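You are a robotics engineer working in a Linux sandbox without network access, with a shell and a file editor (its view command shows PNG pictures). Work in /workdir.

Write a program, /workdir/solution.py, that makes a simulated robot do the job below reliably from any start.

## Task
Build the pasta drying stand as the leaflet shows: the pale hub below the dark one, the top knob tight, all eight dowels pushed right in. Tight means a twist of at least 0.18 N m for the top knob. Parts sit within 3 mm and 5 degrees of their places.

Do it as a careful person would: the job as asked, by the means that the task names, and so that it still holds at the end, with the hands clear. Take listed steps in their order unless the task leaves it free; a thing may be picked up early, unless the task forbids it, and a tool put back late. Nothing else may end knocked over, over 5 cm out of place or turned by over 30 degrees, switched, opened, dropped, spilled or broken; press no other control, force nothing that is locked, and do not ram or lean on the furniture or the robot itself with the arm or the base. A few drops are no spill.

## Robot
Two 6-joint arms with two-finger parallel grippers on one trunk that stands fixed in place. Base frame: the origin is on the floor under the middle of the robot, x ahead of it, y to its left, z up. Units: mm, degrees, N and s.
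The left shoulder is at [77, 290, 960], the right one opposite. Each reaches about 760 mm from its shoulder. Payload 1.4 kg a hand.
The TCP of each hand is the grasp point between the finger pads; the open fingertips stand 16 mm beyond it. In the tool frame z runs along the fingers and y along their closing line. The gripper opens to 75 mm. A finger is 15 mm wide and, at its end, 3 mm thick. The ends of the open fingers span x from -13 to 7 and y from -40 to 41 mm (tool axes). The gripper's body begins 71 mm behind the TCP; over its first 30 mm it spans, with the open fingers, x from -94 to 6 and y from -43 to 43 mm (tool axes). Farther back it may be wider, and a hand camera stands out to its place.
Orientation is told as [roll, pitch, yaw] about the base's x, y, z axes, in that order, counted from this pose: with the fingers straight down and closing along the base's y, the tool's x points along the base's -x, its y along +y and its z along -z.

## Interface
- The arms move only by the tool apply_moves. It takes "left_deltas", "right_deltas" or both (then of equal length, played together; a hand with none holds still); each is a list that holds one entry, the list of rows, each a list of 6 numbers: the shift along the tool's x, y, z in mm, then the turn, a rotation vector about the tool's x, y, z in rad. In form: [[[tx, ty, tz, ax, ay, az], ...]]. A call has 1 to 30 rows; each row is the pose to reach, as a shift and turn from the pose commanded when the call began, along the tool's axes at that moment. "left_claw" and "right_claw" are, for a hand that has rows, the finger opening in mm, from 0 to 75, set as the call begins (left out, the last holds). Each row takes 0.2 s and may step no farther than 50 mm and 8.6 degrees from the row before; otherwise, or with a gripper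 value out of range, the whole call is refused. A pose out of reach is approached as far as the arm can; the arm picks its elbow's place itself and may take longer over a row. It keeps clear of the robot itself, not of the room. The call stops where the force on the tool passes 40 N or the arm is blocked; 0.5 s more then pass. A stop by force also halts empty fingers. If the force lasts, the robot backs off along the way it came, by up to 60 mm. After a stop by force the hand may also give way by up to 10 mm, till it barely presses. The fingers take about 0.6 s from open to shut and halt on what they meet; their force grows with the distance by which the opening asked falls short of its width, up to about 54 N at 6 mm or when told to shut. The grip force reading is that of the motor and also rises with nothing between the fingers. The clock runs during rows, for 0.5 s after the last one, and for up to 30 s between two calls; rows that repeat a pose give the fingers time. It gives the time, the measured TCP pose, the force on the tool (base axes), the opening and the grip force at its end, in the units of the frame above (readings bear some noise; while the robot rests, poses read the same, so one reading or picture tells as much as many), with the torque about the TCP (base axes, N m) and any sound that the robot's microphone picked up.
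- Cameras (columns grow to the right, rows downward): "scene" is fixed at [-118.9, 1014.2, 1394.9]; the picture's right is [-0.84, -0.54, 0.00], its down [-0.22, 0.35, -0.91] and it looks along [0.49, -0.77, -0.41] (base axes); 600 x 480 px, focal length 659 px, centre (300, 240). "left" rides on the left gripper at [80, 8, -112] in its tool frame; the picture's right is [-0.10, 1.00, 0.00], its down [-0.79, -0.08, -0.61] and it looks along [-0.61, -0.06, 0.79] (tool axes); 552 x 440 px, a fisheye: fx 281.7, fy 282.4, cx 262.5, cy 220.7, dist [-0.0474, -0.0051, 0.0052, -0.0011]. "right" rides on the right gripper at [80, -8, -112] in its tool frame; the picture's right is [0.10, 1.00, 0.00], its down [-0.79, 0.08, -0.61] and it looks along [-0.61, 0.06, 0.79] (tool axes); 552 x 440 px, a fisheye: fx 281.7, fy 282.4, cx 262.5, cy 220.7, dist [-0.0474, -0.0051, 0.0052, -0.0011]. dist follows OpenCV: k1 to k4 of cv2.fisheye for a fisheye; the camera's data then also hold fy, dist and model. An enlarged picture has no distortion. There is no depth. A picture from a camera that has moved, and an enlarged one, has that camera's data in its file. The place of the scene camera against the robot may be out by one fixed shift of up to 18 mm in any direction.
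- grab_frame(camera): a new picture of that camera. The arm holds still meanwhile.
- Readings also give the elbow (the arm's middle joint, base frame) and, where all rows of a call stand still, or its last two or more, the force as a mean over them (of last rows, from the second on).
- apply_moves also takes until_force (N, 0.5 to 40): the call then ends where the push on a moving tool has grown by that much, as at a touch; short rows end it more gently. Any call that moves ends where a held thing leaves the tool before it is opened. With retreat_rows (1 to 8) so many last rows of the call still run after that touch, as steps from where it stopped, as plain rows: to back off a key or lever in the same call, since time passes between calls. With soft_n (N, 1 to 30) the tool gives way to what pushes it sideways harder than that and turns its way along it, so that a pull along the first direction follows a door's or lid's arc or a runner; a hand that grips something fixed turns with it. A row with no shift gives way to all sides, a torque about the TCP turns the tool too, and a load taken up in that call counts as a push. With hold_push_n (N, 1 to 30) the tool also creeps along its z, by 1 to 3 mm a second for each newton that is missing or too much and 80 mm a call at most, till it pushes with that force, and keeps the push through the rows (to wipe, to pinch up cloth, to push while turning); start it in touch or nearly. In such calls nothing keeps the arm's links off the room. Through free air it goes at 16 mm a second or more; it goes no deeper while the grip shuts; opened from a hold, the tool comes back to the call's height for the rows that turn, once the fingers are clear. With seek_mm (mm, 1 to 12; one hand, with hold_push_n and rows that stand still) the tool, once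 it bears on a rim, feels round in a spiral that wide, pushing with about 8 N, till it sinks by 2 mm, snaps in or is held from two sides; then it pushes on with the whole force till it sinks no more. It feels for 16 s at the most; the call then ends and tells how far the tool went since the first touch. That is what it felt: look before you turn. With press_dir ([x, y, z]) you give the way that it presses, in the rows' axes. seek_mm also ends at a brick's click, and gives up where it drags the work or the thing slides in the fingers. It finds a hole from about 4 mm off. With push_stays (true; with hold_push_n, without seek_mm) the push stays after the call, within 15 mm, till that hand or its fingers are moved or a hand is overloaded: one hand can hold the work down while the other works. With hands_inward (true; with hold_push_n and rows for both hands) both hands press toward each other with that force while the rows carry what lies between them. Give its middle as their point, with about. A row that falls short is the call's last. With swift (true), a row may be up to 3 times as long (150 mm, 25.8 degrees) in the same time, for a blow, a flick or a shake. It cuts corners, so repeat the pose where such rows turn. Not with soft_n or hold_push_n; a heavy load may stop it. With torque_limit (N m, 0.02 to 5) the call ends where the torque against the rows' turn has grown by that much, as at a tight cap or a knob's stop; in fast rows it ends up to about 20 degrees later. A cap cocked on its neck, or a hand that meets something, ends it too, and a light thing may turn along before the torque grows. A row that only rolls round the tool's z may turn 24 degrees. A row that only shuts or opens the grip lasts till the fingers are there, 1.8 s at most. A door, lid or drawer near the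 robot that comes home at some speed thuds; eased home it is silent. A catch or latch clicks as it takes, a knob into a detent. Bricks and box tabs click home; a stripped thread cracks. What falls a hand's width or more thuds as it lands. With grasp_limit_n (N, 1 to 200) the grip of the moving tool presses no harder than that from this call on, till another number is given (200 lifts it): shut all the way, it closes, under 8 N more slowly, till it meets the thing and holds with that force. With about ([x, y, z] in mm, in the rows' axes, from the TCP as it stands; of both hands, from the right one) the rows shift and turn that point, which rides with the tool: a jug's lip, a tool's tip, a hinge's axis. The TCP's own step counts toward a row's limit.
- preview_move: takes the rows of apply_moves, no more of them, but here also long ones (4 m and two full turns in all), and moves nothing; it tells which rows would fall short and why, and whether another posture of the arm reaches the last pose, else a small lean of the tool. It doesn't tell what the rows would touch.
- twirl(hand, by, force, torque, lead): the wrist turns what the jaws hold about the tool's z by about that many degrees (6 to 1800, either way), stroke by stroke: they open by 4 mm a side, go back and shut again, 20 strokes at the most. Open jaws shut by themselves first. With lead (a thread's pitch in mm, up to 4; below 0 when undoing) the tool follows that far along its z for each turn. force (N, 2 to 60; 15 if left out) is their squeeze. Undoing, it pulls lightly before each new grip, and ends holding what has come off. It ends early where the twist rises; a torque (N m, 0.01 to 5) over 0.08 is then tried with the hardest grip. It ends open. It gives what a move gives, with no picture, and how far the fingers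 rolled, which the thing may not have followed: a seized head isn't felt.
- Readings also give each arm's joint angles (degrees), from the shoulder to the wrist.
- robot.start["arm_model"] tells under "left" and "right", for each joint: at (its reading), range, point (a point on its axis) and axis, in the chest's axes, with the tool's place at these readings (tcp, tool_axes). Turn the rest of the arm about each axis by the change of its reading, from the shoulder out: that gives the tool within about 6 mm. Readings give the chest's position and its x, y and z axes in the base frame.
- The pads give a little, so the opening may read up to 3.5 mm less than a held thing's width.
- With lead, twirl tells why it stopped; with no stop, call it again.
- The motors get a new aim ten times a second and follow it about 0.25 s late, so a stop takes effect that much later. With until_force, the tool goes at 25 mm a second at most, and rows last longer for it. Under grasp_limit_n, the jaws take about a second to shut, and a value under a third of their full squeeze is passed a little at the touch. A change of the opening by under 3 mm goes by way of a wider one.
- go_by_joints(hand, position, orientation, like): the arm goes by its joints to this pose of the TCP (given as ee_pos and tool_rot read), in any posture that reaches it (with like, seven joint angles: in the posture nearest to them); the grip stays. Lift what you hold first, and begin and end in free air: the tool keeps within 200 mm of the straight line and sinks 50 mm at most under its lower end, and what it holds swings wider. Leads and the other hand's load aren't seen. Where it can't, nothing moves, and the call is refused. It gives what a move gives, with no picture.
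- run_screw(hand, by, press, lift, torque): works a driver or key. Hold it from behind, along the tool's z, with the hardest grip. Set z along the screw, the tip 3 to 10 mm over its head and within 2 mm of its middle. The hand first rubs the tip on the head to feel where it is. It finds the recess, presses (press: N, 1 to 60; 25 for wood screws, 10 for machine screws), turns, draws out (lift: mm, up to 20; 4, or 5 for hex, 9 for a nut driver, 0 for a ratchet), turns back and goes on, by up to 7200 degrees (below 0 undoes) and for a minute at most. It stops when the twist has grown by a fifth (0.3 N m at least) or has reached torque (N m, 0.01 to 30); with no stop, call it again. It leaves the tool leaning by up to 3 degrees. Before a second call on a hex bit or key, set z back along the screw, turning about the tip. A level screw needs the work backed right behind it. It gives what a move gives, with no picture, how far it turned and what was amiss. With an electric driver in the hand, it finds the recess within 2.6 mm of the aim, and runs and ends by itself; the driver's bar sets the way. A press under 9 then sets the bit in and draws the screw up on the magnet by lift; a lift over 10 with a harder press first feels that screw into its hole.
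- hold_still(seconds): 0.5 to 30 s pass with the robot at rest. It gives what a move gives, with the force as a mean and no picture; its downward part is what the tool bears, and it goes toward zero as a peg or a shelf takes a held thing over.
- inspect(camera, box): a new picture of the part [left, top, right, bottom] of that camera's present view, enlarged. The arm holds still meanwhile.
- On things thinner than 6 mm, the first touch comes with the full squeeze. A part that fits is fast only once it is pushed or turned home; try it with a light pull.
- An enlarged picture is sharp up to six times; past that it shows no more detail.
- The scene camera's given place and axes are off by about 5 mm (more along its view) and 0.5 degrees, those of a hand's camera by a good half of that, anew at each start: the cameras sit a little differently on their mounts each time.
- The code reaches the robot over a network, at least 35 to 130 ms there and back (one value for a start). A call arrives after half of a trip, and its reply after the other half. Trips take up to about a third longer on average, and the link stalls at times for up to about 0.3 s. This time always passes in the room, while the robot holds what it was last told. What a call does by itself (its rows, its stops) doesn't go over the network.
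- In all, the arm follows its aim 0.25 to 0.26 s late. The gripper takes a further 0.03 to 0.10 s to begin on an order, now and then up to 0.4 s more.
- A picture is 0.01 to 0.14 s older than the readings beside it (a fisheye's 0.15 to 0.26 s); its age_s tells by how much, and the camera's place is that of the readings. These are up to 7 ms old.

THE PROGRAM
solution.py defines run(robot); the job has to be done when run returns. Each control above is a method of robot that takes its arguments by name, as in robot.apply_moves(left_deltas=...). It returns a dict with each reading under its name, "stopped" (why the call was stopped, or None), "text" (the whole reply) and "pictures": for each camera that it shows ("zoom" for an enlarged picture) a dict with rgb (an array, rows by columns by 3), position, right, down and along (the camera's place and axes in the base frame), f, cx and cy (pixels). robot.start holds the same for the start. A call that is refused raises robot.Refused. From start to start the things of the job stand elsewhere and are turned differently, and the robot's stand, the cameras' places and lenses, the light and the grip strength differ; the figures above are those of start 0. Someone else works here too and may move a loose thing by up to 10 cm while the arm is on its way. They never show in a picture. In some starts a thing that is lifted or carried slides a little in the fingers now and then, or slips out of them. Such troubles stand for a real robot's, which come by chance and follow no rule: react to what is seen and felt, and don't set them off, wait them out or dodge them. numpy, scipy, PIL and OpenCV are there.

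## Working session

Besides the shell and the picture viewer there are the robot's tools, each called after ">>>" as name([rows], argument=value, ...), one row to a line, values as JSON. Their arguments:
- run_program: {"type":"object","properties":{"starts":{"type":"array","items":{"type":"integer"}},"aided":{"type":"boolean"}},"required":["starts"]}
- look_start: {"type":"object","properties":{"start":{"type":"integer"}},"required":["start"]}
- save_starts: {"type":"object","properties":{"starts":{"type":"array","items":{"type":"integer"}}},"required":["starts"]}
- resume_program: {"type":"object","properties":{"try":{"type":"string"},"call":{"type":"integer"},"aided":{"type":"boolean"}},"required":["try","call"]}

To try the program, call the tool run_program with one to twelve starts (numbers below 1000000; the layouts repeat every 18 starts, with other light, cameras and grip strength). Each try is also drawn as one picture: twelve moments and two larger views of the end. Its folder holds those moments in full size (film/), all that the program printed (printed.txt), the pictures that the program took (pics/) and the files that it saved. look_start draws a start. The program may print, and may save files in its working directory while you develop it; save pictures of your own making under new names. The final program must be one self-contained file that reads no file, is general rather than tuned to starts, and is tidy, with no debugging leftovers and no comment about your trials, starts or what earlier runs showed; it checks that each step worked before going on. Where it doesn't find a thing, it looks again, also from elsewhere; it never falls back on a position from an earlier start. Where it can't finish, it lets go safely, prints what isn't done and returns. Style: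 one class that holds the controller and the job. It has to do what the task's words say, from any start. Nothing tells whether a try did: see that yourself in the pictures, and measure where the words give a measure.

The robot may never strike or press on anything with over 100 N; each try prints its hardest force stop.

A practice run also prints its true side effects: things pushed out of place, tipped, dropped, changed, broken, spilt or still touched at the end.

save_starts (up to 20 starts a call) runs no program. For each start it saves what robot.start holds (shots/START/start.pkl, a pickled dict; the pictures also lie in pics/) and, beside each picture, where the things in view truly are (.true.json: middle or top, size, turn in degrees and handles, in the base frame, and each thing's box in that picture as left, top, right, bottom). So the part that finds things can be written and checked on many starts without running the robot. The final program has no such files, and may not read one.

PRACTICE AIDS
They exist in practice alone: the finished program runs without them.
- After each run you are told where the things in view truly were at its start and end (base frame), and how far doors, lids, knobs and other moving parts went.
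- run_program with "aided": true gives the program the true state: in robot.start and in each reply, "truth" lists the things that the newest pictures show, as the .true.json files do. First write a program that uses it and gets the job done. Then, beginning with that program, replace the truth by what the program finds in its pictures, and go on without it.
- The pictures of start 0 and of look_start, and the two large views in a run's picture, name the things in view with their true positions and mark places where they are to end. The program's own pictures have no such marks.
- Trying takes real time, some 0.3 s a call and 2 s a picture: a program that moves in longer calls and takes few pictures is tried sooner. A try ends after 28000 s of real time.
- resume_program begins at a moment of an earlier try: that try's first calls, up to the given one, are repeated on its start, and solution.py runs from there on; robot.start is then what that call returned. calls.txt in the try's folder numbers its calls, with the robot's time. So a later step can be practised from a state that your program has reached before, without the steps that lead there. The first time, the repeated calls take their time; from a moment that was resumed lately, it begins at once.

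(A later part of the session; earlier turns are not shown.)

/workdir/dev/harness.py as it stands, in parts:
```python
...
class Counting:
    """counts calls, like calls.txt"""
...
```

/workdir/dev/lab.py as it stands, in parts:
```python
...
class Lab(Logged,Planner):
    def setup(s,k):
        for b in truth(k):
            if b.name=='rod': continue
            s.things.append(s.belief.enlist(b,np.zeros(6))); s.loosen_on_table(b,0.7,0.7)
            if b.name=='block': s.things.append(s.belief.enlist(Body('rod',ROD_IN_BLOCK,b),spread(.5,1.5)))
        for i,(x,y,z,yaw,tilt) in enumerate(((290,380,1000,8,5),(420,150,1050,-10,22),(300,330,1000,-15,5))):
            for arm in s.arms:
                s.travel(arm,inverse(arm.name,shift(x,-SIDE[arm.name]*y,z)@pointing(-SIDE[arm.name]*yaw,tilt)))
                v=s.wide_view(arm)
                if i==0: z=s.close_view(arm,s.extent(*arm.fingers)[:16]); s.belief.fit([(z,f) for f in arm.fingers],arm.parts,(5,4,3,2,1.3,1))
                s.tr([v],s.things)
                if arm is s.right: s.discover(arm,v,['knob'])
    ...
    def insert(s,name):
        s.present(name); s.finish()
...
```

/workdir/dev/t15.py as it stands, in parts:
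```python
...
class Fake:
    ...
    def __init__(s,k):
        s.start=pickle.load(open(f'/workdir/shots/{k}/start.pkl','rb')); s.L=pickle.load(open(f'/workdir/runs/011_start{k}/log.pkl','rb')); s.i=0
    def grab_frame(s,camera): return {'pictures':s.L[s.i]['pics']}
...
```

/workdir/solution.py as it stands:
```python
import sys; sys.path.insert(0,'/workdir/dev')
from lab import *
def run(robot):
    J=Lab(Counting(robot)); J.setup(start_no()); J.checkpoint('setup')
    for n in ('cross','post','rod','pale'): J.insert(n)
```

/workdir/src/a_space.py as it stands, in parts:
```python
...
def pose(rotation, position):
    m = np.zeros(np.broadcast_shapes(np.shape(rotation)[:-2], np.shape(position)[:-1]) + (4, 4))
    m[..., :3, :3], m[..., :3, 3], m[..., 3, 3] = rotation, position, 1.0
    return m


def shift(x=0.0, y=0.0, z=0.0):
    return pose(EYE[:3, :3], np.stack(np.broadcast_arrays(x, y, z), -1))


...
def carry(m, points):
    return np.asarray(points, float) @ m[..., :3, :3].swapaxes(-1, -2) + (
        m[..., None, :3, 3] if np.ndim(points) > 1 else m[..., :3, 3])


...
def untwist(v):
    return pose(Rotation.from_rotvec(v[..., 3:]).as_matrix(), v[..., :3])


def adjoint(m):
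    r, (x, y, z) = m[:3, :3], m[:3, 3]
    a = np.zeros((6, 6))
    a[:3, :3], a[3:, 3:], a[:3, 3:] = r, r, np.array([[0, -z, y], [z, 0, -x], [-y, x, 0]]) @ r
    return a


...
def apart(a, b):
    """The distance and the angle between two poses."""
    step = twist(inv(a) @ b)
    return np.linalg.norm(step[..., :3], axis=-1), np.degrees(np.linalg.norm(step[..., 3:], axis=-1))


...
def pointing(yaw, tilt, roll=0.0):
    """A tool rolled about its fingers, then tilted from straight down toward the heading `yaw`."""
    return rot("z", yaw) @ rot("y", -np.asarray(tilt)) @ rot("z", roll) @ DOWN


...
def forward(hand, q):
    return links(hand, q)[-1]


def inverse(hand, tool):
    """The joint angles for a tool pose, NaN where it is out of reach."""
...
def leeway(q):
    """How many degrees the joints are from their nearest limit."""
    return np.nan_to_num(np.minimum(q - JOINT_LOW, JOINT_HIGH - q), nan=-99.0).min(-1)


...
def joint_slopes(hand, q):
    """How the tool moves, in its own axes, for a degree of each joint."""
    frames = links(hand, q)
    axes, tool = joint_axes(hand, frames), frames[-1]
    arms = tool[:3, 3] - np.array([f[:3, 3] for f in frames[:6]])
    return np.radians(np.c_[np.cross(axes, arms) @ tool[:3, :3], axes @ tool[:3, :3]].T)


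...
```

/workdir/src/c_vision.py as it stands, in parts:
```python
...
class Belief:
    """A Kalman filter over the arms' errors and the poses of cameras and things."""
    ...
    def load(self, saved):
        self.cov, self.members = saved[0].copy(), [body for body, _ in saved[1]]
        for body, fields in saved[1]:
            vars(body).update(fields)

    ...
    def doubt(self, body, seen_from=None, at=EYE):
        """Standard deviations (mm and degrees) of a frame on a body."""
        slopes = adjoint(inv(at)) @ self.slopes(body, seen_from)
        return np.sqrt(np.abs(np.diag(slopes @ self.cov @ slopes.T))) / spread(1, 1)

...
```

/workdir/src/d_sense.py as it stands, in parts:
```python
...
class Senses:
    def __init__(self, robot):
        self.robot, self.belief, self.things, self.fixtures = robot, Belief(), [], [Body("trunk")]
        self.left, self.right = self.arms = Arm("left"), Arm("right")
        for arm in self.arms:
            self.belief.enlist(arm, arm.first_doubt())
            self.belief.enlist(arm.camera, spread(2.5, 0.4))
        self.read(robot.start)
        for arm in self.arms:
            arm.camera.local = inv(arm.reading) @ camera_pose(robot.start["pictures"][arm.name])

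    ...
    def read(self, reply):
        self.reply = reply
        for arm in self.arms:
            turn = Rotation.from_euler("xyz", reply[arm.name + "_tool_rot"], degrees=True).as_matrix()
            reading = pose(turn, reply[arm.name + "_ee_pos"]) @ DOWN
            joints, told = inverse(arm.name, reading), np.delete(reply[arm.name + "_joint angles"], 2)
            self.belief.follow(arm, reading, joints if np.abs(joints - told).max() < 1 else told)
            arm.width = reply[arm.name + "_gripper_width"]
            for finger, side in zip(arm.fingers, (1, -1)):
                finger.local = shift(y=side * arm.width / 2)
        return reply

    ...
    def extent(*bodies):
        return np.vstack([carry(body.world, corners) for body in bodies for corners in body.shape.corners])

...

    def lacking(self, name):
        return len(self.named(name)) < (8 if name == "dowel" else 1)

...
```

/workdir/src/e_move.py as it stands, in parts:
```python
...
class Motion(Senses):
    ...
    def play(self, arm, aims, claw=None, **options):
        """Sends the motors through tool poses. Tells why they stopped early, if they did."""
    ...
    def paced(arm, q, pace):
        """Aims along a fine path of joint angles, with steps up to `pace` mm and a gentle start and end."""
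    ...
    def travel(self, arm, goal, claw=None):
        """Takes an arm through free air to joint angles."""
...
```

>>> run_program(starts=[3], aided=true)

```text
start 3: the program crashed; ended at 3 s after 4 calls; force stops 0; side effects: none; picture: runs/014_start3/film.png
truly, at the start (base frame, mm): drilled foot bar middle [442.0, 62.0, 755.0], turned 168.0 degrees; cross bar middle [540.0, 191.0, 755.0], turned -178.0 degrees; post middle [527.0, -168.0, 753.0], turned -85.0 degrees; lifting rod middle [498.0, -385.0, 818.0], turned -143.0 degrees; pale hub middle [360.0, -260.0, 754.0], turned 176.0 degrees; dowel middle [416.0, 400.0, 757.0], turned 175.0 degrees; dowel middle [458.0, 396.0, 757.0], turned 175.0 degrees; dowel middle [499.0, 392.0, 757.0], turned 175.0 degrees; dowel middle [541.0, 388.0, 757.0], turned 175.0 degrees; dark hub middle [460.0, -286.0, 754.0], turned -110.0 degrees; dowel middle [583.0, 384.0, 757.0], turned 175.0 degrees; dowel middle [625.0, 380.0, 757.0], turned 175.0 degrees; dowel middle [667.0, 376.0, 757.0], turned 175.0 degrees; dowel middle [709.0, 372.0, 757.0], turned 175.0 degrees; spacer middle [538.0, -57.0, 760.0], turned 47.0 degrees; cover disc middle [552.0, -274.0, 745.0], turned -120.0 degrees
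truly, at the end (base frame, mm): drilled foot bar middle [442.0, 62.0, 755.0], turned 168.0 degrees; cross bar middle [540.0, 191.0, 755.0], turned -178.0 degrees; post middle [527.0, -168.0, 753.0], turned -85.0 degrees; lifting rod middle [498.0, -385.0, 818.0], turned -143.0 degrees; pale hub middle [360.0, -260.0, 754.0], turned 176.0 degrees; dowel middle [416.0, 400.0, 757.0], turned 175.0 degrees; dowel middle [458.0, 396.0, 757.0], turned 175.0 degrees; dowel middle [499.0, 392.0, 757.0], turned 175.0 degrees; dowel middle [541.0, 388.0, 757.0], turned 175.0 degrees; dark hub middle [460.0, -286.0, 754.0], turned -110.0 degrees; dowel middle [583.0, 384.0, 757.0], turned 175.0 degrees; dowel middle [625.0, 380.0, 757.0], turned 175.0 degrees; dowel middle [667.0, 376.0, 757.0], turned 175.0 degrees; dowel middle [709.0, 372.0, 757.0], turned 175.0 degrees; spacer middle [538.0, -57.0, 760.0], turned 47.0 degrees; cover disc middle [552.0, -274.0, 745.0], turned -120.0 degrees
Traceback (most recent call last):
  File "solution.py", line 4, in run
    J=Lab(Counting(robot)); J.setup(start_no()); J.checkpoint('setup')
                            ~~~~~~~^^^^^^^^^^^^
  File "/workdir/dev/lab.py", line 11, in setup
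    s.travel(arm,inverse(arm.name,shift(x,-SIDE[arm.name]*y,z)@pointing(-SIDE[arm.name]*yaw,tilt)))
                                  ~~~~~^^^^^^^^^^^^^^^^^^^^^^^
  File "/workdir/src/a_space.py", line 28, in shift
    return pose(EYE[:3, :3], np.stack(np.broadcast_arrays(x, y, z), -1))
  File "/workdir/src/a_space.py", line 23, in pose
    m[..., :3, :3], m[..., :3, 3], m[..., 3, 3] = rotation, position, 1.0
                    ~^^^^^^^^^^^^
TypeError: float() argument must be a string or a real number, not 'View'
```

```bash
cd /workdir; sed -i 's/z=s.close_view(arm,s.extent(\*arm.fingers)\[:16\]); s.belief.fit(\[(z,f)/zv=s.close_view(arm,s.extent(*arm.fingers)[:16]); s.belief.fit([(zv,f)/' dev/lab.py; grep -c zv dev/lab.py
```

```text
1
```

>>> run_program(starts=[3], aided=true)

```text
start 3: the program crashed; ended at 25 s after 19 calls; force stops 0; side effects: none; picture: runs/015_start3/film.png
truly, at the start (base frame, mm): drilled foot bar middle [442.0, 62.0, 755.0], turned 168.0 degrees; cross bar middle [540.0, 191.0, 755.0], turned -178.0 degrees; post middle [527.0, -168.0, 753.0], turned -85.0 degrees; lifting rod middle [498.0, -385.0, 818.0], turned -143.0 degrees; pale hub middle [360.0, -260.0, 754.0], turned 176.0 degrees; dowel middle [416.0, 400.0, 757.0], turned 175.0 degrees; dowel middle [458.0, 396.0, 757.0], turned 175.0 degrees; dowel middle [499.0, 392.0, 757.0], turned 175.0 degrees; dowel middle [541.0, 388.0, 757.0], turned 175.0 degrees; dark hub middle [460.0, -286.0, 754.0], turned -110.0 degrees; dowel middle [583.0, 384.0, 757.0], turned 175.0 degrees; dowel middle [625.0, 380.0, 757.0], turned 175.0 degrees; dowel middle [667.0, 376.0, 757.0], turned 175.0 degrees; dowel middle [709.0, 372.0, 757.0], turned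 175.0 degrees; spacer middle [538.0, -57.0, 760.0], turned 47.0 degrees; cover disc middle [552.0, -274.0, 745.0], turned -120.0 degrees
truly, at the end (base frame, mm): drilled foot bar middle [442.0, 62.0, 755.0], turned 168.0 degrees; cross bar middle [540.0, 191.0, 755.0], turned -178.0 degrees; post middle [527.0, -168.0, 753.0], turned -85.0 degrees; lifting rod middle [498.0, -385.0, 818.0], turned -143.0 degrees; pale hub middle [360.0, -260.0, 754.0], turned 176.0 degrees; dowel middle [416.0, 400.0, 757.0], turned 175.0 degrees; dowel middle [458.0, 396.0, 757.0], turned 175.0 degrees; dowel middle [499.0, 392.0, 757.0], turned 175.0 degrees; dowel middle [541.0, 388.0, 757.0], turned 175.0 degrees; dark hub middle [460.0, -286.0, 754.0], turned -110.0 degrees; dowel middle [583.0, 384.0, 757.0], turned 175.0 degrees; dowel middle [625.0, 380.0, 757.0], turned 175.0 degrees; dowel middle [667.0, 376.0, 757.0], turned 175.0 degrees; dowel middle [709.0, 372.0, 757.0], turned 175.0 degrees; spacer middle [538.0, -57.0, 760.0], turned 47.0 degrees; cover disc middle [552.0, -274.0, 745.0], turned -120.0 degrees
Traceback (most recent call last):
  File "solution.py", line 5, in run
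    for n in ('cross','post','rod','pale'): J.insert(n)
                                            ~~~~~~~~^^^
  File "/workdir/dev/lab.py", line 84, in insert
    s.present(name); s.finish()
    ~~~~~~~~~^^^^^^
  File "/workdir/dev/lab.py", line 48, in present
    s.pick(arm,thing,grip)
    ~~~~~~^^^^^^^^^^^^^^^^
  File "/workdir/dev/lab.py", line 30, in pick
    s.look([arm],s.extent(thing),[thing]+arm.fingers)
    ~~~~~~^^^^^^^^^^^^^^^^^^^^^^^^^^^^^^^^^^^^^^^^^^^
  File "/workdir/dev/lab.py", line 24, in look
    if max(s.sideways_doubt(b,a.lens) for b in bodies)>2: s.tr([s.wide_view(a)],s.things)
       ~~~^^^^^^^^^^^^^^^^^^^^^^^^^^^^^^^^^^^^^^^^^^^^
  File "/workdir/dev/lab.py", line 24, in <genexpr>
    if max(s.sideways_doubt(b,a.lens) for b in bodies)>2: s.tr([s.wide_view(a)],s.things)
           ^^^^^^^^^^^^^^^^
AttributeError: 'Lab' object has no attribute 'sideways_doubt'
```

```bash
cd /workdir/runs/015_start3; grep -v "play . 3  F" log.txt | sed 's/  */ /g' | cut -c1-260 | tail -n +14
```

```text
17 19.8 CHECKPOINT setup
17 19.8 plan cross left 1.9340308317358663
18 21.9 play r 5 F [ 2. -0. 2.] w 74.9 at [ 269.3 -380.7 993.5] 
19 24.6 play l 10 {'left_claw': 68.0} F [-6. 2. 0.] w 67.8 at [475. 189.5 813.4] 
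```

```bash
cd /workdir; python3 - <<'EOF'
p='/workdir/src/d_sense.py'; s=open(p).read()
s=s.replace("    def lacking(self","""    def sideways_doubt(self, body, arm):
        middle = carry(inv(arm.camera.world), self.extent(body).mean(0))
        return self.belief.doubt(body, arm.camera, inv(body.world) @ arm.camera.world @ shift(*middle))[:2].max()

    def lacking(self""")
open(p,'w').write(s)
EOF
sed -i 's/s.sideways_doubt(b,a.lens)/s.sideways_doubt(b,a)/' dev/lab.py
cat > dev/blind.py <<'EOF'
from harness import *
import harness
harness.RECORD=False
class Blind:
    """kinematic stand-in: no physics, grey pictures"""
    Refused=type('Refused',(Exception,),{})
    def __init__(s,k):
        s.start=pickle.load(open(f'/workdir/shots/{k}/start.pkl','rb')); s.r=dict(s.start,text='',stopped=None); s.t=0
        s.T={h:pose(Rotation.from_euler('xyz',s.r[h+'_tool_rot'],degrees=True).as_matrix(),s.r[h+'_ee_pos'])@DOWN for h in SIDE}; s.hook=None
    def reply(s,stopped=None):
        r=dict(s.r,t=s.t,stopped=stopped)
        for h,T in s.T.items():
            q=inverse(h,T); assert leeway(q)>-0.5,(h,q); q=q+[0,.15,.1,0,0,0]; T=forward(h,q)
            r[h+'_ee_pos']=T[:3,3]; r[h+'_tool_rot']=Rotation.from_matrix((T@DOWN)[:3,:3]).as_euler('xyz',degrees=True); r[h+'_joint angles']=np.insert(q,2,0); r[h+'_mean force']=[0,0,0]
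        return r
    def apply_moves(s,**o):
        n=0
        for h in SIDE:
            if h+'_claw' in o: assert 0<=o[h+'_claw']<=75; s.r[h+'_gripper_width']=o[h+'_claw']
            if h+'_deltas' in o:
                P=untwist(np.array(o[h+'_deltas'][0])); n=len(P); assert 1<=n<=30
                mm,deg=apart(np.concatenate([EYE[None],P[:-1]]),P); assert mm.max()<=50 and deg.max()<=8.6,(mm.max(),deg.max())
                s.T[h]=s.T[h]@P[-1]
        s.t+=n*.2+.6
        return s.reply(s.hook(s,o) if s.hook else None)
    def go_by_joints(s,hand,position,orientation):
        s.T[hand]=pose(Rotation.from_euler('xyz',orientation,degrees=True).as_matrix(),position)@DOWN; s.t+=1; return s.reply()
    def hold_still(s,seconds): s.t+=seconds; return s.reply()
    def grab_frame(s,camera): return dict(s.reply(),pictures={camera:s.start['pictures'][camera]})
    def inspect(s,camera,box): return dict(s.reply(),pictures={'zoom':s.start['pictures'][camera]})
EOF
cat > dev/smoke.py <<'EOF'
from blind import *
import lab,runpy
k=int(sys.argv[1]); os.makedirs(f'/tmp/start{k}',exist_ok=True); os.chdir(f'/tmp/start{k}'); os.system('rm -f *')
lab.Lab.track=lambda s,v,b:(setattr(s,'sightings',[]),(set(b),set()))[1]
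lab.Belief.fit=lambda *a:[]
lab.Lab.discover=lambda *a:None
lab.Lab.snap=lambda *a:None
runpy.run_path('/workdir/solution.py')['run'](Blind(k)); os.system('tail -1 log.txt')
EOF
cd dev; python3 smoke.py 3 2>&1 | tail -5
```

```text
/workdir/dev/harness.py:17: UserWarning: Gimbal lock detected. Setting third angle to zero since it is not possible to uniquely determine all angles.
  s.n+=1; s.last=f(*a,**kw)
170 140.2 CHECKPOINT pale_done
```

>>> run_program(starts=[3], aided=true)

```text
start 3: the program crashed; ended at 326 s after 177 calls; force stops 0; side effects: tree post on the floor; picture: runs/016_start3/film.png
truly, at the start (base frame, mm): drilled foot bar middle [442.0, 62.0, 755.0], turned 168.0 degrees; cross bar middle [540.0, 191.0, 755.0], turned -178.0 degrees; post middle [527.0, -168.0, 753.0], turned -85.0 degrees; lifting rod middle [498.0, -385.0, 818.0], turned -143.0 degrees; pale hub middle [360.0, -260.0, 754.0], turned 176.0 degrees; dowel middle [416.0, 400.0, 757.0], turned 175.0 degrees; dowel middle [458.0, 396.0, 757.0], turned 175.0 degrees; dowel middle [499.0, 392.0, 757.0], turned 175.0 degrees; dowel middle [541.0, 388.0, 757.0], turned 175.0 degrees; dark hub middle [460.0, -286.0, 754.0], turned -110.0 degrees; dowel middle [583.0, 384.0, 757.0], turned 175.0 degrees; dowel middle [625.0, 380.0, 757.0], turned 175.0 degrees; dowel middle [667.0, 376.0, 757.0], turned 175.0 degrees; dowel middle [709.0, 372.0, 757.0], turned 175.0 degrees; spacer middle [538.0, -57.0, 760.0], turned 47.0 degrees; cover disc middle [552.0, -274.0, 745.0], turned -120.0 degrees
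truly, at the end (base frame, mm): drilled foot bar middle [470.0, 100.0, 755.0], turned 176.0 degrees; cross bar middle [467.0, 100.0, 763.0], turned 86.0 degrees; post middle [315.0, 125.0, 29.0], turned 162.0 degrees; lifting rod middle [177.0, -32.0, 53.0], turned -161.0 degrees; pale hub middle [360.0, -260.0, 754.0], turned 176.0 degrees; dowel middle [416.0, 400.0, 757.0], turned 175.0 degrees; dowel middle [458.0, 396.0, 757.0], turned 175.0 degrees; dowel middle [499.0, 392.0, 757.0], turned 175.0 degrees; dowel middle [541.0, 388.0, 757.0], turned 175.0 degrees; dark hub middle [460.0, -286.0, 754.0], turned -110.0 degrees; dowel middle [583.0, 384.0, 757.0], turned 175.0 degrees; dowel middle [625.0, 380.0, 757.0], turned 175.0 degrees; dowel middle [667.0, 376.0, 757.0], turned 175.0 degrees; dowel middle [708.0, 372.0, 757.0], turned 175.0 degrees; spacer middle [538.0, -57.0, 760.0], turned 47.0 degrees; cover disc middle [552.0, -274.0, 745.0], turned -120.0 degrees
Traceback (most recent call last):
  File "solution.py", line 5, in run
    for n in ('cross','post','rod','pale'): J.insert(n)
                                            ~~~~~~~~^^^
  File "/workdir/dev/lab.py", line 84, in insert
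    s.present(name); s.finish()
    ~~~~~~~~~^^^^^^
  File "/workdir/dev/lab.py", line 48, in present
    s.pick(arm,thing,grip)
    ~~~~~~^^^^^^^^^^^^^^^^
  File "/workdir/dev/lab.py", line 28, in pick
    s.travel(arm,arm.joints_for(shift(z=HOVER)@thing.world@grip),min(width+24,75))
    ~~~~~~~~^^^^^^^^^^^^^^^^^^^^^^^^^^^^^^^^^^^^^^^^^^^^^^^^^^^^^^^^^^^^^^^^^^^^^^
  File "/workdir/src/e_move.py", line 130, in travel
    path = self.route(arm, goal) - SAG
           ~~~~~~~~~~^^^^^^^^^^^
  File "/workdir/src/e_move.py", line 87, in route
    raise Blocked("no free way")
e_move.Blocked: no free way
```

```bash
cd /workdir; cat > dev/lg.sh <<'EOF'
#!/bin/bash
# lg.sh run [from-call [to-call]]
grep -v "play . 3  F" /workdir/runs/$1/log.txt | awk -v a=${2:-0} -v b=${3:-99999} '$1>=a && $1<=b' | sed "s/  */ /g; s/'press_dir': \[[^]]*\]//; s/'grasp_limit_n': 200, //; s/\[ /[/g; s/ \]/]/g" | cut -c1-${W:-230}
EOF
chmod +x dev/lg.sh; dev/lg.sh 016_start3 17
```

```text
17 19.4 wide r:foo90 r:cro94 r:pos78 r:blo96 r:pal94 r:dar97 r:dis78 r:kno92 [-0.7 0.2 -0.4]
17 19.4 CHECKPOINT setup
17 19.4 plan cross left 1.9329367983797379
18 21.5 play r 5 F [3. -1. 2.] w 74.9 at [268.8 -380.1 993.] 
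19 24.2 play l 10 {'left_claw': 68.0} F [-6. 2. 0.] w 68.2 at [474.5 188.9 813.] 
20 24.2 wide l:foo99 l:cro97 l:pos76 l:dow85 l:dow82 l:dow96 l:dow89 l:dow85 l:dow77 l:dow67 l:dow51 l:spa88 [-0.4 1.1 0.]
21 24.2 look l:cro100 l:fin99 l:fin99 [-0.7 0.1 1.3]
25 28.6 look l:cro100 l:fin100 l:fin99 [-0.1 0.1 0.6]
29 33.8 pick error [-1.02 -0.11 -0.36 0.1 -0.08 0.02]
30 35.0 play l 2 {'left_claw': 0.0} F [2. -1. -0.] w 43.8 at [479.5 189. 761.5] 
31 36.4 play l 4 F [2. -1. -4.] w 43.8 at [475.6 190.3 797.8] 
32 36.4 wide l:foo98 l:cro100 l:pos83 l:dow96 l:dow79 l:dow98 l:dow89 l:dow69 l:dow68 l:dow65 l:dow64 l:spa93 [-0.2 -1.9 1.9]
33 36.4 look l:cro100 l:fin87 l:fin96 [-0. -0. -0.]
33 36.4 held error [-1. 0.03 0.05 0.11 -0.23 0.24] [0.17 0.22 0.42 0.69 0.27 0.19] 57.0
34 41.9 play l 20 F [0. 0. -3.] w 43.8 at [449.5 125.9 812.] 
35 45.4 play r 14 {'right_claw': 75.0} F [-0. -1. 0.] w 74.9 at [354. 8.8 896.4] 
36 45.4 wide l:foo98 l:cro93 l:pos90 l:rod81 l:spa100 [0.9 -1.5 2.1]
37 45.4 wide r:foo94 r:cro96 r:pos92 r:dow96 r:dow86 r:dow100 r:spa74 [1.3 -1.1 -1.9]
39 45.4 look l:cro99 l:foo98 r:cro100 r:foo98 [-0. -0.1 -0.1] [-0. 0. 0.]
39 45.4 off [4.07 6.7 48.07 2.3 -0.93 0.64] [0.16 0.2 0.13 0.18 0.12 0.09]
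40 47.7 play l 2 F [-0. 0. -1.] w 43.8 at [453.1 123.1 793.6] 
43 51.3 pre [2.71 -1.59 29.79 -0.16 -0.69 0.04]
45 51.3 look l:cro97 l:foo98 r:cro98 r:foo99 [-0.3 -0.1 -0.3] [-0.4 -0.6 0.]
45 51.3 off [2.91 -1.3 30.16 -0.09 -0.72 0.] [0.28 0.17 0.14 0.12 0.15 0.1]
48 55.4 pre [2.22 -0.51 30.42 -0.3 -0.51 -0.01]
50 55.4 look l:cro98 l:foo98 r:cro97 r:foo100 [0.6 -0.2 0.3] [0.1 -0. -0.]
50 55.4 off [2.45 -1.13 30.04 -0.33 -0.57 -0.02] [0.25 0.16 0.13 0.12 0.13 0.1]
53 59.5 pre [3.28 -0.14 30.3 -0.23 -0.66 -0.21]
55 59.5 look l:cro98 l:foo98 r:cro97 r:foo100 [0.1 0.1 -0.] [-0. 0.2 -0.1]
55 59.5 off [3.18 -0.25 30.28 -0.26 -0.65 -0.22] [0.25 0.16 0.13 0.11 0.12 0.09]
58 63.6 pre [3.06 -0.8 29.9 -0.46 -0.64 -0.02]
60 63.6 look l:cro96 l:foo98 r:cro98 r:foo100 [-0.3 -0. -0.2] [-0.1 -0.1 -0.1]
60 63.6 off [3.11 -0.45 30.22 -0.39 -0.63 -0.05] [0.25 0.16 0.13 0.11 0.11 0.09]
60 63.6 CHECKPOINT cross
61 69.2 play l 3 {'hold_push_n': 12, 'seek_mm': 4, } F [1. -1. -0.] w 43.8 at [452.5 123.2 773.1] in row 3 (left hand): it sank and bears again, or is held from two sides | the left tool went since the first touch: [0.9, -0.2, -18
61 69.2 left 14.339216480265918
62 86.8 play l 3 {'hold_push_n': 12, 'seek_mm': 4, } F [-3. 2. 8.] w 43.8 at [451.7 121.5 771.] | the left tool went since the first touch: [0.1, 0.6, -0.7]
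62 86.8 left 13.303017976595811
63 103.6 play l 3 {'hold_push_n': 12, 'seek_mm': 4, } F [1. -0. 8.] w 43.8 at [452.8 124.5 771.1] | the left tool went since the first touch: [-0.3, 0.3, -0.1]
63 103.6 left 13.797521768837896
65 103.6 look l:cro96 l:foo63 r:cro99 r:foo70 [-0.9 0.8 -1.1] [0.3 0. 0.]
65 103.6 off [0.97 0.43 16.62 5.09 1.43 0.73] foot [442.66 62.1 755.01]
66 106.1 play l 2 {'left_claw': 60.0} F [1. -0. 0.] w 59.6 at [453.3 123.2 773.8] 
67 107.5 play l 4 F [-1. -0. -2.] w 59.6 at [446.7 129.7 804.7] 
69 107.5 look l:cro99 l:foo75 r:foo97 [0.1 -0.7 0.6] [-0.1 0. -0.1]
69 107.5 off [0.47 -0.01 -0.01 -0.19 0.26 1.01] foot [441.59 61.04 754.95]
69 107.5 CHECKPOINT cross_done
69 107.5 plan post right 4.065011504612604
71 112.8 play l 16 F [1. -0. 0.] w 59.6 at [273.7 376.4 989.] 
72 116.7 play r 16 {'right_claw': 50.0} F [-9. -3. -1.] w 50.0 at [522. -167.5 811.9] 
73 116.7 wide r:foo98 r:pos92 r:blo88 r:dar77 r:spa89 r:dis76 MISSED cross [1.1 0.3 2.4]
74 116.7 look r:pos88 r:fin88 r:fin100 [-1.5 0.7 2.5]
75 118.9 play r 4 F [5. 1. -1.] w 50.0 at [520.7 -168.5 770.1] 
78 121.4 look r:pos100 r:fin89 r:fin100 [0.4 -0.3 1.2]
82 126.5 pick error [-3.26 0.94 -3.2 -0.03 -0.32 -0.28]
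83 127.7 play r 2 {'right_claw': 0.0} F [-0. -2. 0.] w 25.3 at [520.6 -167.9 762.3] 
84 129.1 play r 4 F [-2. -1. -2.] w 25.3 at [523.9 -166.2 808.1] 
85 129.1 wide r:foo98 r:pos92 r:blo95 r:dar78 r:spa92 r:dis78 MISSED cross [-0.7 -1.4 1.]
86 129.1 look r:pos99 r:fin91 r:fin97 [-0. -0. -0.]
86 129.1 held error [-2.2 0.13 -3.67 0.55 -0.44 -0.1] [1.14 0.53 0.77 0.2 0.53 0.66] 57.0
87 135.3 play r 22 F [3. 1. -3.] w 25.3 at [441.9 51.4 935.9] 
88 138.2 play l 11 {'left_claw': 75.0} F [2. 1. 2.] w 74.5 at [364.1 115.4 890.2] 
89 138.2 wide l:foo94 l:pos82 l:blo88 l:rod84 l:pal91 l:dar85 l:spa84 l:dis87 l:kno88 MISSED dowel dowel dowel dowel cross dowel [1.1 1.8 0.6]
90 138.2 look l:pos89 l:foo73 l:cro68 [0.2 0.2 0.3]
90 138.2 off [-5.33 3. 48.66 2.43 1.91 -0.35] [0.45 0.92 0.55 0.28 0.22 0.5]
94 144.9 pre [-2.37 0.88 31.97 0.23 -0.11 -0.1]
96 144.9 look l:pos79 l:foo96 l:cro68 r:pos93 [-0.5 -0.3 0.4] [-0.9 0.1 0.2]
96 144.9 off [-2.49 0.47 32.91 0.18 -0.04 -0.07] [0.96 0.44 0.59 0.2 0.29 0.46]
99 148.9 pre [-2.28 0.38 33.1 0.16 -0.04 -0.07]
101 148.9 look l:pos79 l:foo96 r:pos97 MISSED cross [0.1 -0. 0.1] [0.2 0.2 0.]
101 148.9 off [-2.06 0.42 32.95 0.18 -0.06 -0.04] [0.85 0.38 0.53 0.19 0.28 0.42]
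104 153.1 pre [-2.43 0.77 32.75 0.18 -0.07 -0.04]
106 153.1 look l:pos77 l:foo96 l:cro69 r:pos93 [-0.1 -0. 0.1] [0. 0.1 0.1]
106 153.1 off [-2.38 0.67 32.77 0.19 -0.06 -0.03] [0.78 0.35 0.48 0.18 0.27 0.4]
109 157.2 pre [-1.9 0.34 32.76 0.19 -0.06 0.07]
111 157.2 look l:pos79 l:foo95 r:pos97 MISSED cross [0. -0.1 0.1] [0. -0. -0.1]
111 157.2 off [-1.87 0.4 32.73 0.18 -0.08 0.07] [0.74 0.33 0.46 0.17 0.27 0.38]
111 157.2 CHECKPOINT post
112 176.2 play r 3 {'hold_push_n': 12, 'seek_mm': 4, } F [-3. -4. 8.] w 25.3 at [441.7 56.6 912.1] | the right tool went since the first touch: [1.6, 3.7, -3.7]
112 176.2 left 28.153757987141603
113 193.0 play r 3 {'hold_push_n': 12, 'seek_mm': 4, } F [1. -0. 8.] w 25.3 at [441.9 58.6 909.7] | the right tool went since the first touch: [1.2, 1.9, -2.3]
113 193.0 left 26.143493912001645
114 209.8 play r 3 {'hold_push_n': 12, 'seek_mm': 4, } F [-1. -3. 10.] w 25.3 at [441.7 62. 908.6] | the right tool went since the first touch: [0.3, 2.8, -1.2]
114 209.8 left 25.02976447977221
115 209.8 wide l:blo87 l:pal96 l:dar78 l:spa69 l:dis69 l:kno88 MISSED dowel dowel dowel dowel cross post foot dowel rod dowel [0.4 -0.4 -0.1]
116 209.8 wide r:pos57 [0. -0. -0.]
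118 209.8 look r:pos52 MISSED cross foot [0. 0. -0.] [0. 0. -0.]
118 209.8 off [-22.39 -29.89 26.08 -8.05 9.32 4.99] foot [441.21 61.57 755.18]
119 213.6 play r 2 {'right_claw': 42.0} F [-2. -2. 2.] w 42.4 at [428.9 61.2 874.3] 
120 215.0 play r 4 F [1. 4. 2.] w 42.4 at [401.2 7.7 842.7] 
121 215.0 wide l:blo93 l:pal94 l:dar53 l:spa71 l:kno85 MISSED dowel dowel dowel dowel cross post foot dowel dowel [-0. -0. -0.1]
122 215.0 wide r:foo15 r:cro8 r:pos8 MISSED cross foot post [0. 0. 0.]
124 215.0 look l:pos0 l:foo4 l:cro6 r:pos14 r:cro14 MISSED post cross foot [0. 0. 0.] [0. 0. 0.]
124 215.0 off [0. 0. 0. 0. 0. -0.] foot [441.21 61.57 755.18]
124 215.0 CHECKPOINT post_done
124 215.0 plan rod right 0.6891749073696839
125 219.8 play l 11 F [2. -0. -0.] w 74.5 at [272.4 375.4 983.6] | heard: thud
127 227.5 play r 28 {'right_claw': 40.0} F [3. -2. 2.] w 40.8 at [500.1 -385.5 923.] 
128 227.5 look r:rod98 [-2.5 -0. -1.8]
129 229.1 play r 4 F [2. 1. 2.] w 40.8 at [495.6 -384.7 882.5] 
131 230.3 look r:rod90 r:fin84 r:fin86 [1.9 -0.6 1.4]
133 233.0 pick error [0.08 0.03 0.63 0.04 -0. 0.09]
134 234.2 play r 2 {'right_claw': 0.0} F [2. -1. 0.] w 14.3 at [496.2 -384.8 871.1] 
135 235.6 play r 4 F [1. 0. -2.] w 14.3 at [496.1 -384. 914.1] 
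136 235.6 look r:rod92 r:fin100 r:fin98 [0. 0. -0.2]
136 235.6 held error [1.06 0.11 0.45 0.06 -0.26 -0.] [0.71 0.6 1.13 0.28 0.31 2.53] 56.7
137 241.0 play r 21 F [1. -0. 1.] w 14.3 at [341.3 76.9 936.3] 
138 244.5 play l 14 {'left_claw': 75.0} F [-2. -0. 1.] w 74.5 at [365.1 195.4 890.2] 
139 244.5 wide l:rod78 l:pal85 l:dar59 l:spa73 l:dis82 MISSED cross foot knob post [-0.8 0.1 -0.3]
140 244.5 wide r:rod81 r:dow88 r:dow90 r:dow76 MISSED dowel cross foot post [2. -0.8 0.2]
142 244.5 look l:rod88 r:rod96 MISSED cross foot post [0.1 -0.1 -0.1] [-0.1 -0.1 0.1]
142 244.5 off [5.66 0.67 63.95 0.68 -0.01 0.07] [2.05 1.96 0.57 0.25 0.31 2.72]
146 251.8 pre [0.27 2.15 22.93 0.28 -0.22 -0.08]
147 251.8 wide l:rod73 l:pal79 l:dar53 l:spa71 l:dis74 l:kno51 MISSED cross foot post [-0.4 -0.1 -0.1]
148 251.8 wide r:rod94 r:dow91 r:dow100 r:dow87 r:dow77 MISSED cross foot post [1.7 -0.5 0.4]
150 251.8 look l:rod96 r:rod94 MISSED cross foot post [0.1 -0.1 -0.1] [0. -0.1 0.1]
150 251.8 off [0.07 5.24 21.7 0.7 -0.2 -0.22] [1.51 2.4 0.6 0.3 0.21 2.72]
153 257.5 pre [-1.63 -1.16 26.64 -0.19 0.14 -0.09]
154 257.5 wide l:rod82 l:pal89 l:dar52 l:spa76 l:dis77 l:kno54 MISSED cross foot post [-0.2 -0.2 0.1]
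155 257.5 wide r:rod92 r:dow99 r:dow92 r:dow100 r:dow89 MISSED cross foot post [0.7 -0.2 0.1]
157 257.5 look l:rod95 r:rod94 MISSED cross foot post [0. -0. 0.] [-0.1 -0.1 0.2]
157 257.5 off [-2.16 -0.05 26.1 0.01 0.23 -0.13] [1.5 2.35 0.54 0.28 0.21 2.72]
158 260.7 pre [-0.38 0.2 25.82 -0.02 0.03 -0.08]
159 260.7 wide l:rod81 l:pal83 l:dar53 l:spa76 l:dis74 l:kno52 MISSED block cross foot post [-0.1 -0.1 0.1]
160 260.7 wide r:rod92 r:dow95 r:dow100 r:dow100 r:dow96 MISSED cross foot post [0.1 -0. -0.1]
162 260.7 look l:rod93 r:rod96 MISSED cross foot post [0. -0. 0.] [-0. -0.1 0.1]
162 260.7 off [-0.34 0.24 26.23 0.01 0.1 -0.01] [1.49 2.37 0.53 0.27 0.2 2.72]
162 260.7 CHECKPOINT rod
163 280.5 play r 3 {'hold_push_n': 12, 'seek_mm': 4, } F [-2. -4. 9.] w 14.3 at [336.4 79.3 890.8] | the right tool went since the first touch: [0.2, 0.1, -0.3]
163 280.5 left 20.204908059163472
164 297.3 play r 3 {'hold_push_n': 12, 'seek_mm': 4, } F [-2. -3. 9.] w 14.3 at [336.1 79.5 890.9] | the right tool went since the first touch: [-0.2, 0.0, -0.1]
164 297.3 left 20.392974991940264
165 314.2 play r 3 {'hold_push_n': 12, 'seek_mm': 4, } F [-2. -2. 7.] w 14.3 at [335.9 79.5 890.8] | the right tool went since the first touch: [-0.2, 0.1, -0.2]
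165 314.2 left 20.37714766219085
166 314.2 wide l:rod84 l:pal66 l:dar46 l:spa77 l:dis90 l:kno70 MISSED block cross foot post [0.1 -0.4 0.2]
167 314.2 wide r:rod89 r:dow93 r:dow99 r:dow100 r:dow90 r:dow100 MISSED cross foot post [0.6 -0.6 -0.2]
169 314.2 look l:rod99 r:rod97 MISSED cross foot post [0. -0. 0.] [-0. -0. 0.1]
169 314.2 off [-3.03 -7.07 21.58 -3.71 1.63 -0.55] foot [441.3 61.55 755.19]
170 317.3 play r 2 {'right_claw': 32.0} F [-1. -2. 0.] w 32.5 at [329.3 69.4 862.8] 
171 318.8 play r 4 F [-0. -1. -2.] w 32.5 at [316.2 47.4 883.6] | heard: thud, thud
172 318.8 wide l:pal73 l:dar51 l:spa74 l:dis90 l:kno69 MISSED block foot post cross rod [-0.1 -0.1 -0.]
173 318.8 wide r:dow97 r:dow90 r:spa67 MISSED dowel foot post cross rod [0.5 1.5 2.2]
175 318.8 look l:pos35 r:rod20 MISSED post cross rod foot [0. 0. 0.] [0. 0. 0.]
175 318.8 off [-0. -0. -0. -0. 0. -0.] foot [441.35 61.53 755.19]
175 318.8 CHECKPOINT rod_done
175 318.8 plan pale left 1.5645690600917153
177 326.0 play r 18 F [1. -0. 0.] w 32.5 at [270.7 -380.2 991.8] 
```

```bash
cd /workdir; cat > solution.py <<'EOF'
import sys; sys.path.insert(0,'/workdir/dev')
from lab import *
K=np.array([80,80,80,10,10,10.])
def run(robot):
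    J=Lab(Counting(robot)); arm=J.right; L=[]
    for yaw,tilt,roll in ((30,0,0),(30,40,0),(-10,30,0)):
        T=lambda z: shift(420,-60,z)@pointing(yaw,tilt,roll)@shift(z=-16)
        J.travel(arm,inverse('right',T(790)),0)
        J.play(arm,np.array([T(z) for z in (775,760,750,742,736,730,730)]))
        q0=arm.joints; S=joint_slopes('right',q0); R=arm.reading[:3,:3]
        tip=(adjoint(inv(shift(z=16)))@S)[:3]/np.radians(1)/1000
        for F in ([0,0,-2],[0,0,-4],[0,0,-8],[0,0,-14],[3,0,-14],[-3,0,-14],[0,3,-14],[0,-3,-14],[0,0,-14],[0,0,-8],[0,0,-4],[0,0,-2],[0,0,0]):
            q=q0+np.degrees(tip.T@(R.T@np.array(F,float))/K); a=inverse('right',arm.command)
            st=J.play(arm,forward('right',np.vstack([np.linspace(a,q,6)[1:],q,q])))
            r=J.reply; L.append((F,q,arm.joints,arm.reading,r['right_mean force'] if 'right_mean force' in r else r['right_wrist_force'],r['right_wrist_torque'],st))
            if st: break
        J.play(arm,J.paced(arm,np.linspace(inverse('right',arm.command),inverse('right',T(790)),9),20))
    pickle.dump(L,open('K.pkl','wb'))
EOF
cd dev; python3 smoke.py 3 2>&1 | tail -3
```

```text
49 96.4 play r 4  F [-0. -1. -0.] w 0.0 at [411.3 -59.3 802.3] 
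```

>>> run_program(starts=[3], aided=true)

```text
start 3: the program ran to its end; ended at 97 s after 49 calls; force stops 0; side effects: none; picture: runs/017_start3/film.png
truly, at the start (base frame, mm): drilled foot bar middle [442.0, 62.0, 755.0], turned 168.0 degrees; cross bar middle [540.0, 191.0, 755.0], turned -178.0 degrees; post middle [527.0, -168.0, 753.0], turned -85.0 degrees; lifting rod middle [498.0, -385.0, 818.0], turned -143.0 degrees; pale hub middle [360.0, -260.0, 754.0], turned 176.0 degrees; dowel middle [416.0, 400.0, 757.0], turned 175.0 degrees; dowel middle [458.0, 396.0, 757.0], turned 175.0 degrees; dowel middle [499.0, 392.0, 757.0], turned 175.0 degrees; dowel middle [541.0, 388.0, 757.0], turned 175.0 degrees; dark hub middle [460.0, -286.0, 754.0], turned -110.0 degrees; dowel middle [583.0, 384.0, 757.0], turned 175.0 degrees; dowel middle [625.0, 380.0, 757.0], turned 175.0 degrees; dowel middle [667.0, 376.0, 757.0], turned 175.0 degrees; dowel middle [709.0, 372.0, 757.0], turned 175.0 degrees; spacer middle [538.0, -57.0, 760.0], turned 47.0 degrees; cover disc middle [552.0, -274.0, 745.0], turned -120.0 degrees
truly, at the end (base frame, mm): drilled foot bar middle [442.0, 62.0, 755.0], turned 168.0 degrees; cross bar middle [540.0, 191.0, 755.0], turned -178.0 degrees; post middle [527.0, -168.0, 753.0], turned -85.0 degrees; lifting rod middle [498.0, -385.0, 818.0], turned -143.0 degrees; pale hub middle [360.0, -260.0, 754.0], turned 176.0 degrees; dowel middle [416.0, 400.0, 757.0], turned 175.0 degrees; dowel middle [458.0, 396.0, 757.0], turned 175.0 degrees; dowel middle [499.0, 392.0, 757.0], turned 175.0 degrees; dowel middle [541.0, 388.0, 757.0], turned 175.0 degrees; dark hub middle [460.0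, -286.0, 754.0], turned -110.0 degrees; dowel middle [583.0, 384.0, 757.0], turned 175.0 degrees; dowel middle [625.0, 380.0, 757.0], turned 175.0 degrees; dowel middle [667.0, 376.0, 757.0], turned 175.0 degrees; dowel middle [709.0, 372.0, 757.0], turned 175.0 degrees; spacer middle [538.0, -57.0, 760.0], turned 47.0 degrees; cover disc middle [552.0, -274.0, 745.0], turned -120.0 degrees
```

```bash
cd /workdir/dev; cat > t16.py <<'EOF'
from lab import *
import glob
L=pickle.load(open(sorted(glob.glob('/workdir/runs/*/K.pkl'))[-1],'rb')); D=[];T=[]
for F,qc,q,P,f,t,st in L:
    S=joint_slopes('right',q)/np.radians(1); R=P[:3,:3]
    tau=-(S[:3].T@(R.T@f)/1000+S[3:].T@(R.T@t)); D.append(qc-q); T.append(tau)
    print(F,np.round(f,1),(qc-q).round(1),tau.round(2),carry(P,[0,0,16]).round(1),st or '')
D=np.radians(D);T=np.array(T)
print([np.polyfit(D[:,j],T[:,j],1).round(2) for j in range(6)])
EOF
python3 t16.py | sed 's/  */ /g'
```

```text
[0, 0, -2] [-1.9 -1.3 1.8] [ 0. 0.5 0.4 -0.7 -0.1 -0.1] [ 0. 0.32 -0.39 -0.57 -0. 0.02] [423.3 -60. 740.6] 
[0, 0, -4] [1.3 0.8 4.6] [ 0.1 1.2 0.6 -1. -0.1 -0. ] [ 0.02 2.18 1.35 0.13 -0.01 -0. ] [423.6 -60. 740.3] 
[0, 0, -8] [0.7 0.4 8.4] [ 0. 2.4 1. -1.7 -0. -0. ] [ 0. 3.6 1.81 -0.21 -0.03 0. ] [423.3 -60.1 739.7] 
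[0, 0, -14] [ 1. 0.6 13.6] [ 0. 4.1 1.7 -3.1 0. -0. ] [ 0. 5.78 2.87 -0.39 0.02 -0.01] [422.9 -60.5 738.8] 
[3, 0, -14] [-1. 1. 13.7] [-0.3 3.8 1. -6.5 1.5 -0.4] [-0.62 5.49 2.36 -0.78 0.28 -0.04] [424.9 -61.5 739.1] 
[-3, 0, -14] [ 2.6 0.4 13.3] [ 0.4 4.6 2.1 0.5 -1.5 0.4] [ 0.5 5.94 3.27 -0.04 -0.22 0.04] [420.7 -59.5 739. ] 
[0, 3, -14] [-0.1 -2.2 13.4] [ 0.6 3.9 1.1 -5.3 -2.3 0.6] [ 0.76 5.21 2.01 -0.95 -0.32 0.11] [422.1 -58.1 739. ] 
[0, -3, -14] [ 0.6 3.1 13.2] [-0.5 4.2 2.3 -0.8 2.3 -0.6] [-0.99 5.85 3.17 -0.09 0.46 -0.11] [424.1 -62.7 738.7] 
[0, 0, -14] [-0.3 0. 13.6] [ 0.1 3.9 2. -3.3 0. -0. ] [-0.04 5.42 2.31 -0.81 0.04 -0.02] [423.2 -60.5 738.7] 
[0, 0, -8] [-0.6 -0.3 7.7] [ 0.1 2.3 1.1 -1.8 0.1 0. ] [-0.04 3.02 1.19 -0.53 0. -0.02] [423.7 -60.3 740. ] 
[0, 0, -4] [ 0.2 -0. 4.1] [ 0. 1.2 0.6 -1. -0.1 0. ] [ 0.06 1.77 0.85 -0.12 -0.01 0.01] [423.4 -59.8 740.4] 
[0, 0, -2] [2.4 1.2 1.6] [-0. 0.7 0.2 -0.5 -0.1 -0. ] [ 0.15 1.09 1.1 0.47 -0.05 -0.04] [423. -59.6 740.9] 
[0, 0, 0] [-2.5 -1.8 0.2] [-0. 0.1 -0. -0.2 -0.1 -0. ] [ 0.04 -0.53 -1.01 -0.75 -0.02 0.01] [422.9 -60.1 741.1] 
[0, 0, -2] [-1.6 -0.8 5.4] [ 0.1 0.7 0.2 1.7 -0.1 -0. ] [-0.05 1.83 0.64 0.28 -0.04 -0.01] [421.9 -59.7 744. ] 
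[0, 0, -4] [-0.9 -0.4 5.7] [-0. 1.3 0.6 3.1 -0.2 -0. ] [-0.1 2.11 1.07 0.5 0.03 0. ] [421.4 -59.6 743.7] 
[0, 0, -8] [ 0. -0.3 8. ] [ 0. 2.4 1.4 6. -0.2 0.1] [ 0.13 3.24 2.04 0.98 -0.09 0.01] [420.7 -60.1 743. ] 
[0, 0, -14] [ 0.4 -0.1 13.2] [-0. 4.1 2.6 9.8 -0.4 0.1] [ 0.11 5.41 3.52 1.67 -0.1 0.02] [418.7 -61.5 740.9] 
[3, 0, -14] [-3.3 -0.9 13.4] [-0.3 3.7 1.9 7. 1.2 -0.2] [-0.46 4.83 2.15 1.01 0.15 -0.07] [421.4 -62.5 742.1] 
[-3, 0, -14] [ 1.9 -1. 15.2] [ 0.3 4.5 3.3 12.7 -2. 0.4] [ 0.77 6.4 4.39 2.11 -0.39 0.11] [416.1 -61.1 739.8] 
[0, 3, -14] [-0.2 -2.2 13.7] [ 0.6 3.9 2. 8. -2.8 0.6] [ 0.76 5.25 2.94 1.37 -0.38 0.06] [418.5 -59.3 741.8] 
[0, -3, -14] [ 0.9 2.9 13. ] [-0.6 4.3 3.1 11.8 1.7 -0.5] [-0.81 5.73 4.34 2.08 0.32 -0.13] [419.3 -64.4 740.4] 
[0, 0, -14] [-0.8 -0.5 14. ] [ 0. 4.1 2.6 9.8 -0.5 0.1] [-0.05 5.5 3.24 1.54 -0.06 0.03] [418.9 -62. 740.9] 
[0, 0, -8] [-1.2 -0.6 9.7] [ 0.1 2.4 1.5 5.7 -0.3 0.1] [-0.05 3.7 1.98 0.95 -0.02 -0.02] [421.4 -60.9 742.9] 
[0, 0, -4] [-1.6 -0.4 6.1] [ 0.2 1.3 0.7 2.8 -0.2 -0. ] [-0.22 2.14 0.91 0.4 0.02 -0. ] [422.1 -60.6 743.9] 
[0, 0, -2] [-1.2 -0.9 3.2] [ 0.1 0.7 0.5 1.2 -0.1 -0. ] [ 0.04 1. 0.22 0.09 -0.02 -0.01] [422.1 -60. 744.3] 
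[0, 0, 0] [-0.9 -0.6 1.8] [ 0.1 0.2 -0. -0.1 -0.1 -0. ] [ 0.02 0.55 0.04 0.02 -0.02 -0.03] [422.4 -59.6 744.7] 
[0, 0, -2] [1.5 0.8 2.6] [ 0. 0.7 0.3 0.7 -0.5 0.1] [ 0.04 1.33 1.24 0.48 -0.08 -0.01] [421.8 -58.5 742.8] 
[0, 0, -4] [1.5 0.6 3.3] [-0. 1.3 0.6 1.4 -0.8 0.1] [ 0.13 1.61 1.39 0.52 -0.14 -0.01] [421.3 -58.3 742.5] 
[0, 0, -8] [1.2 0.5 7.9] [-0. 2.4 1.2 2.9 -1.6 0.1] [ 0.09 3.46 2.39 0.72 -0.28 0. ] [420.7 -58.5 741.9] 
[0, 0, -14] [ 1.1 0.8 13.7] [ 0.2 4.1 2.3 4.8 -2.6 0.1] [-0.02 5.89 3.86 1.12 -0.45 -0.03] [419.9 -60.3 740.9] 
[3, 0, -14] [-2.4 0.3 13.1] [-0.2 3.7 1.7 1.6 -1. 0.3] [-0.68 4.97 2.44 0.34 -0.15 0. ] [421.7 -60.5 741.4] 
[-3, 0, -14] [ 3.1 0.4 13.8] [ 0.4 4.4 3. 7.7 -4.3 0.1] [ 0.62 6.12 4.33 1.35 -0.74 -0.02] [417.4 -59.3 740.1] 
[0, 3, -14] [ 0.3 -2.8 13. ] [ 0.7 3.8 1.7 2.4 -5.1 0.8] [ 1.08 5.02 2.54 0.43 -0.87 0.11] [419.3 -57.1 741.1] 
[0, -3, -14] [ 0.4 2.9 13.1] [-0.5 4.3 2.9 7.2 -0.5 -0.5] [-0.95 5.75 3.98 1.22 -0.04 -0.11] [420.1 -62.8 740.3] 
[0, 0, -14] [-0.2 0.2 14.2] [ 0.1 4. 2.4 4.7 -2.6 0.1] [-0.12 5.8 3.4 0.81 -0.43 -0.01] [419.8 -59.7 740.6] 
[0, 0, -8] [ 0.2 -0.4 7.6] [ 0.1 2.3 1.4 2.6 -1.6 0. ] [ 0.18 3.12 1.82 0.45 -0.34 0.02] [421. -59. 741.9] 
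[0, 0, -4] [1.1 0.5 4.4] [-0.1 1.2 0.7 1.2 -1. -0. ] [ 0.09 1.97 1.48 0.48 -0.17 -0.02] [421. -58.3 742.6] 
[0, 0, -2] [0.1 0.4 3.3] [-0.1 0.7 0.3 0.6 -0.6 -0.1] [-0.14 1.4 0.92 0.25 -0.05 0.01] [421.4 -58.3 742.9] 
[0, 0, 0] [-0.2 -0.5 1.9] [-0. 0.1 0.1 -0.1 -0.1 0.1] [ 0.13 0.74 0.32 0.05 -0.07 0. ] [422.1 -58.1 743.1] 
[array([85.28, -0.05]), array([74.96, 0.25]), array([76.21, 0.2 ]), array([9.49, 0.03]), array([9.77, 0.01]), array([ 8.9 , -0.01])]
```

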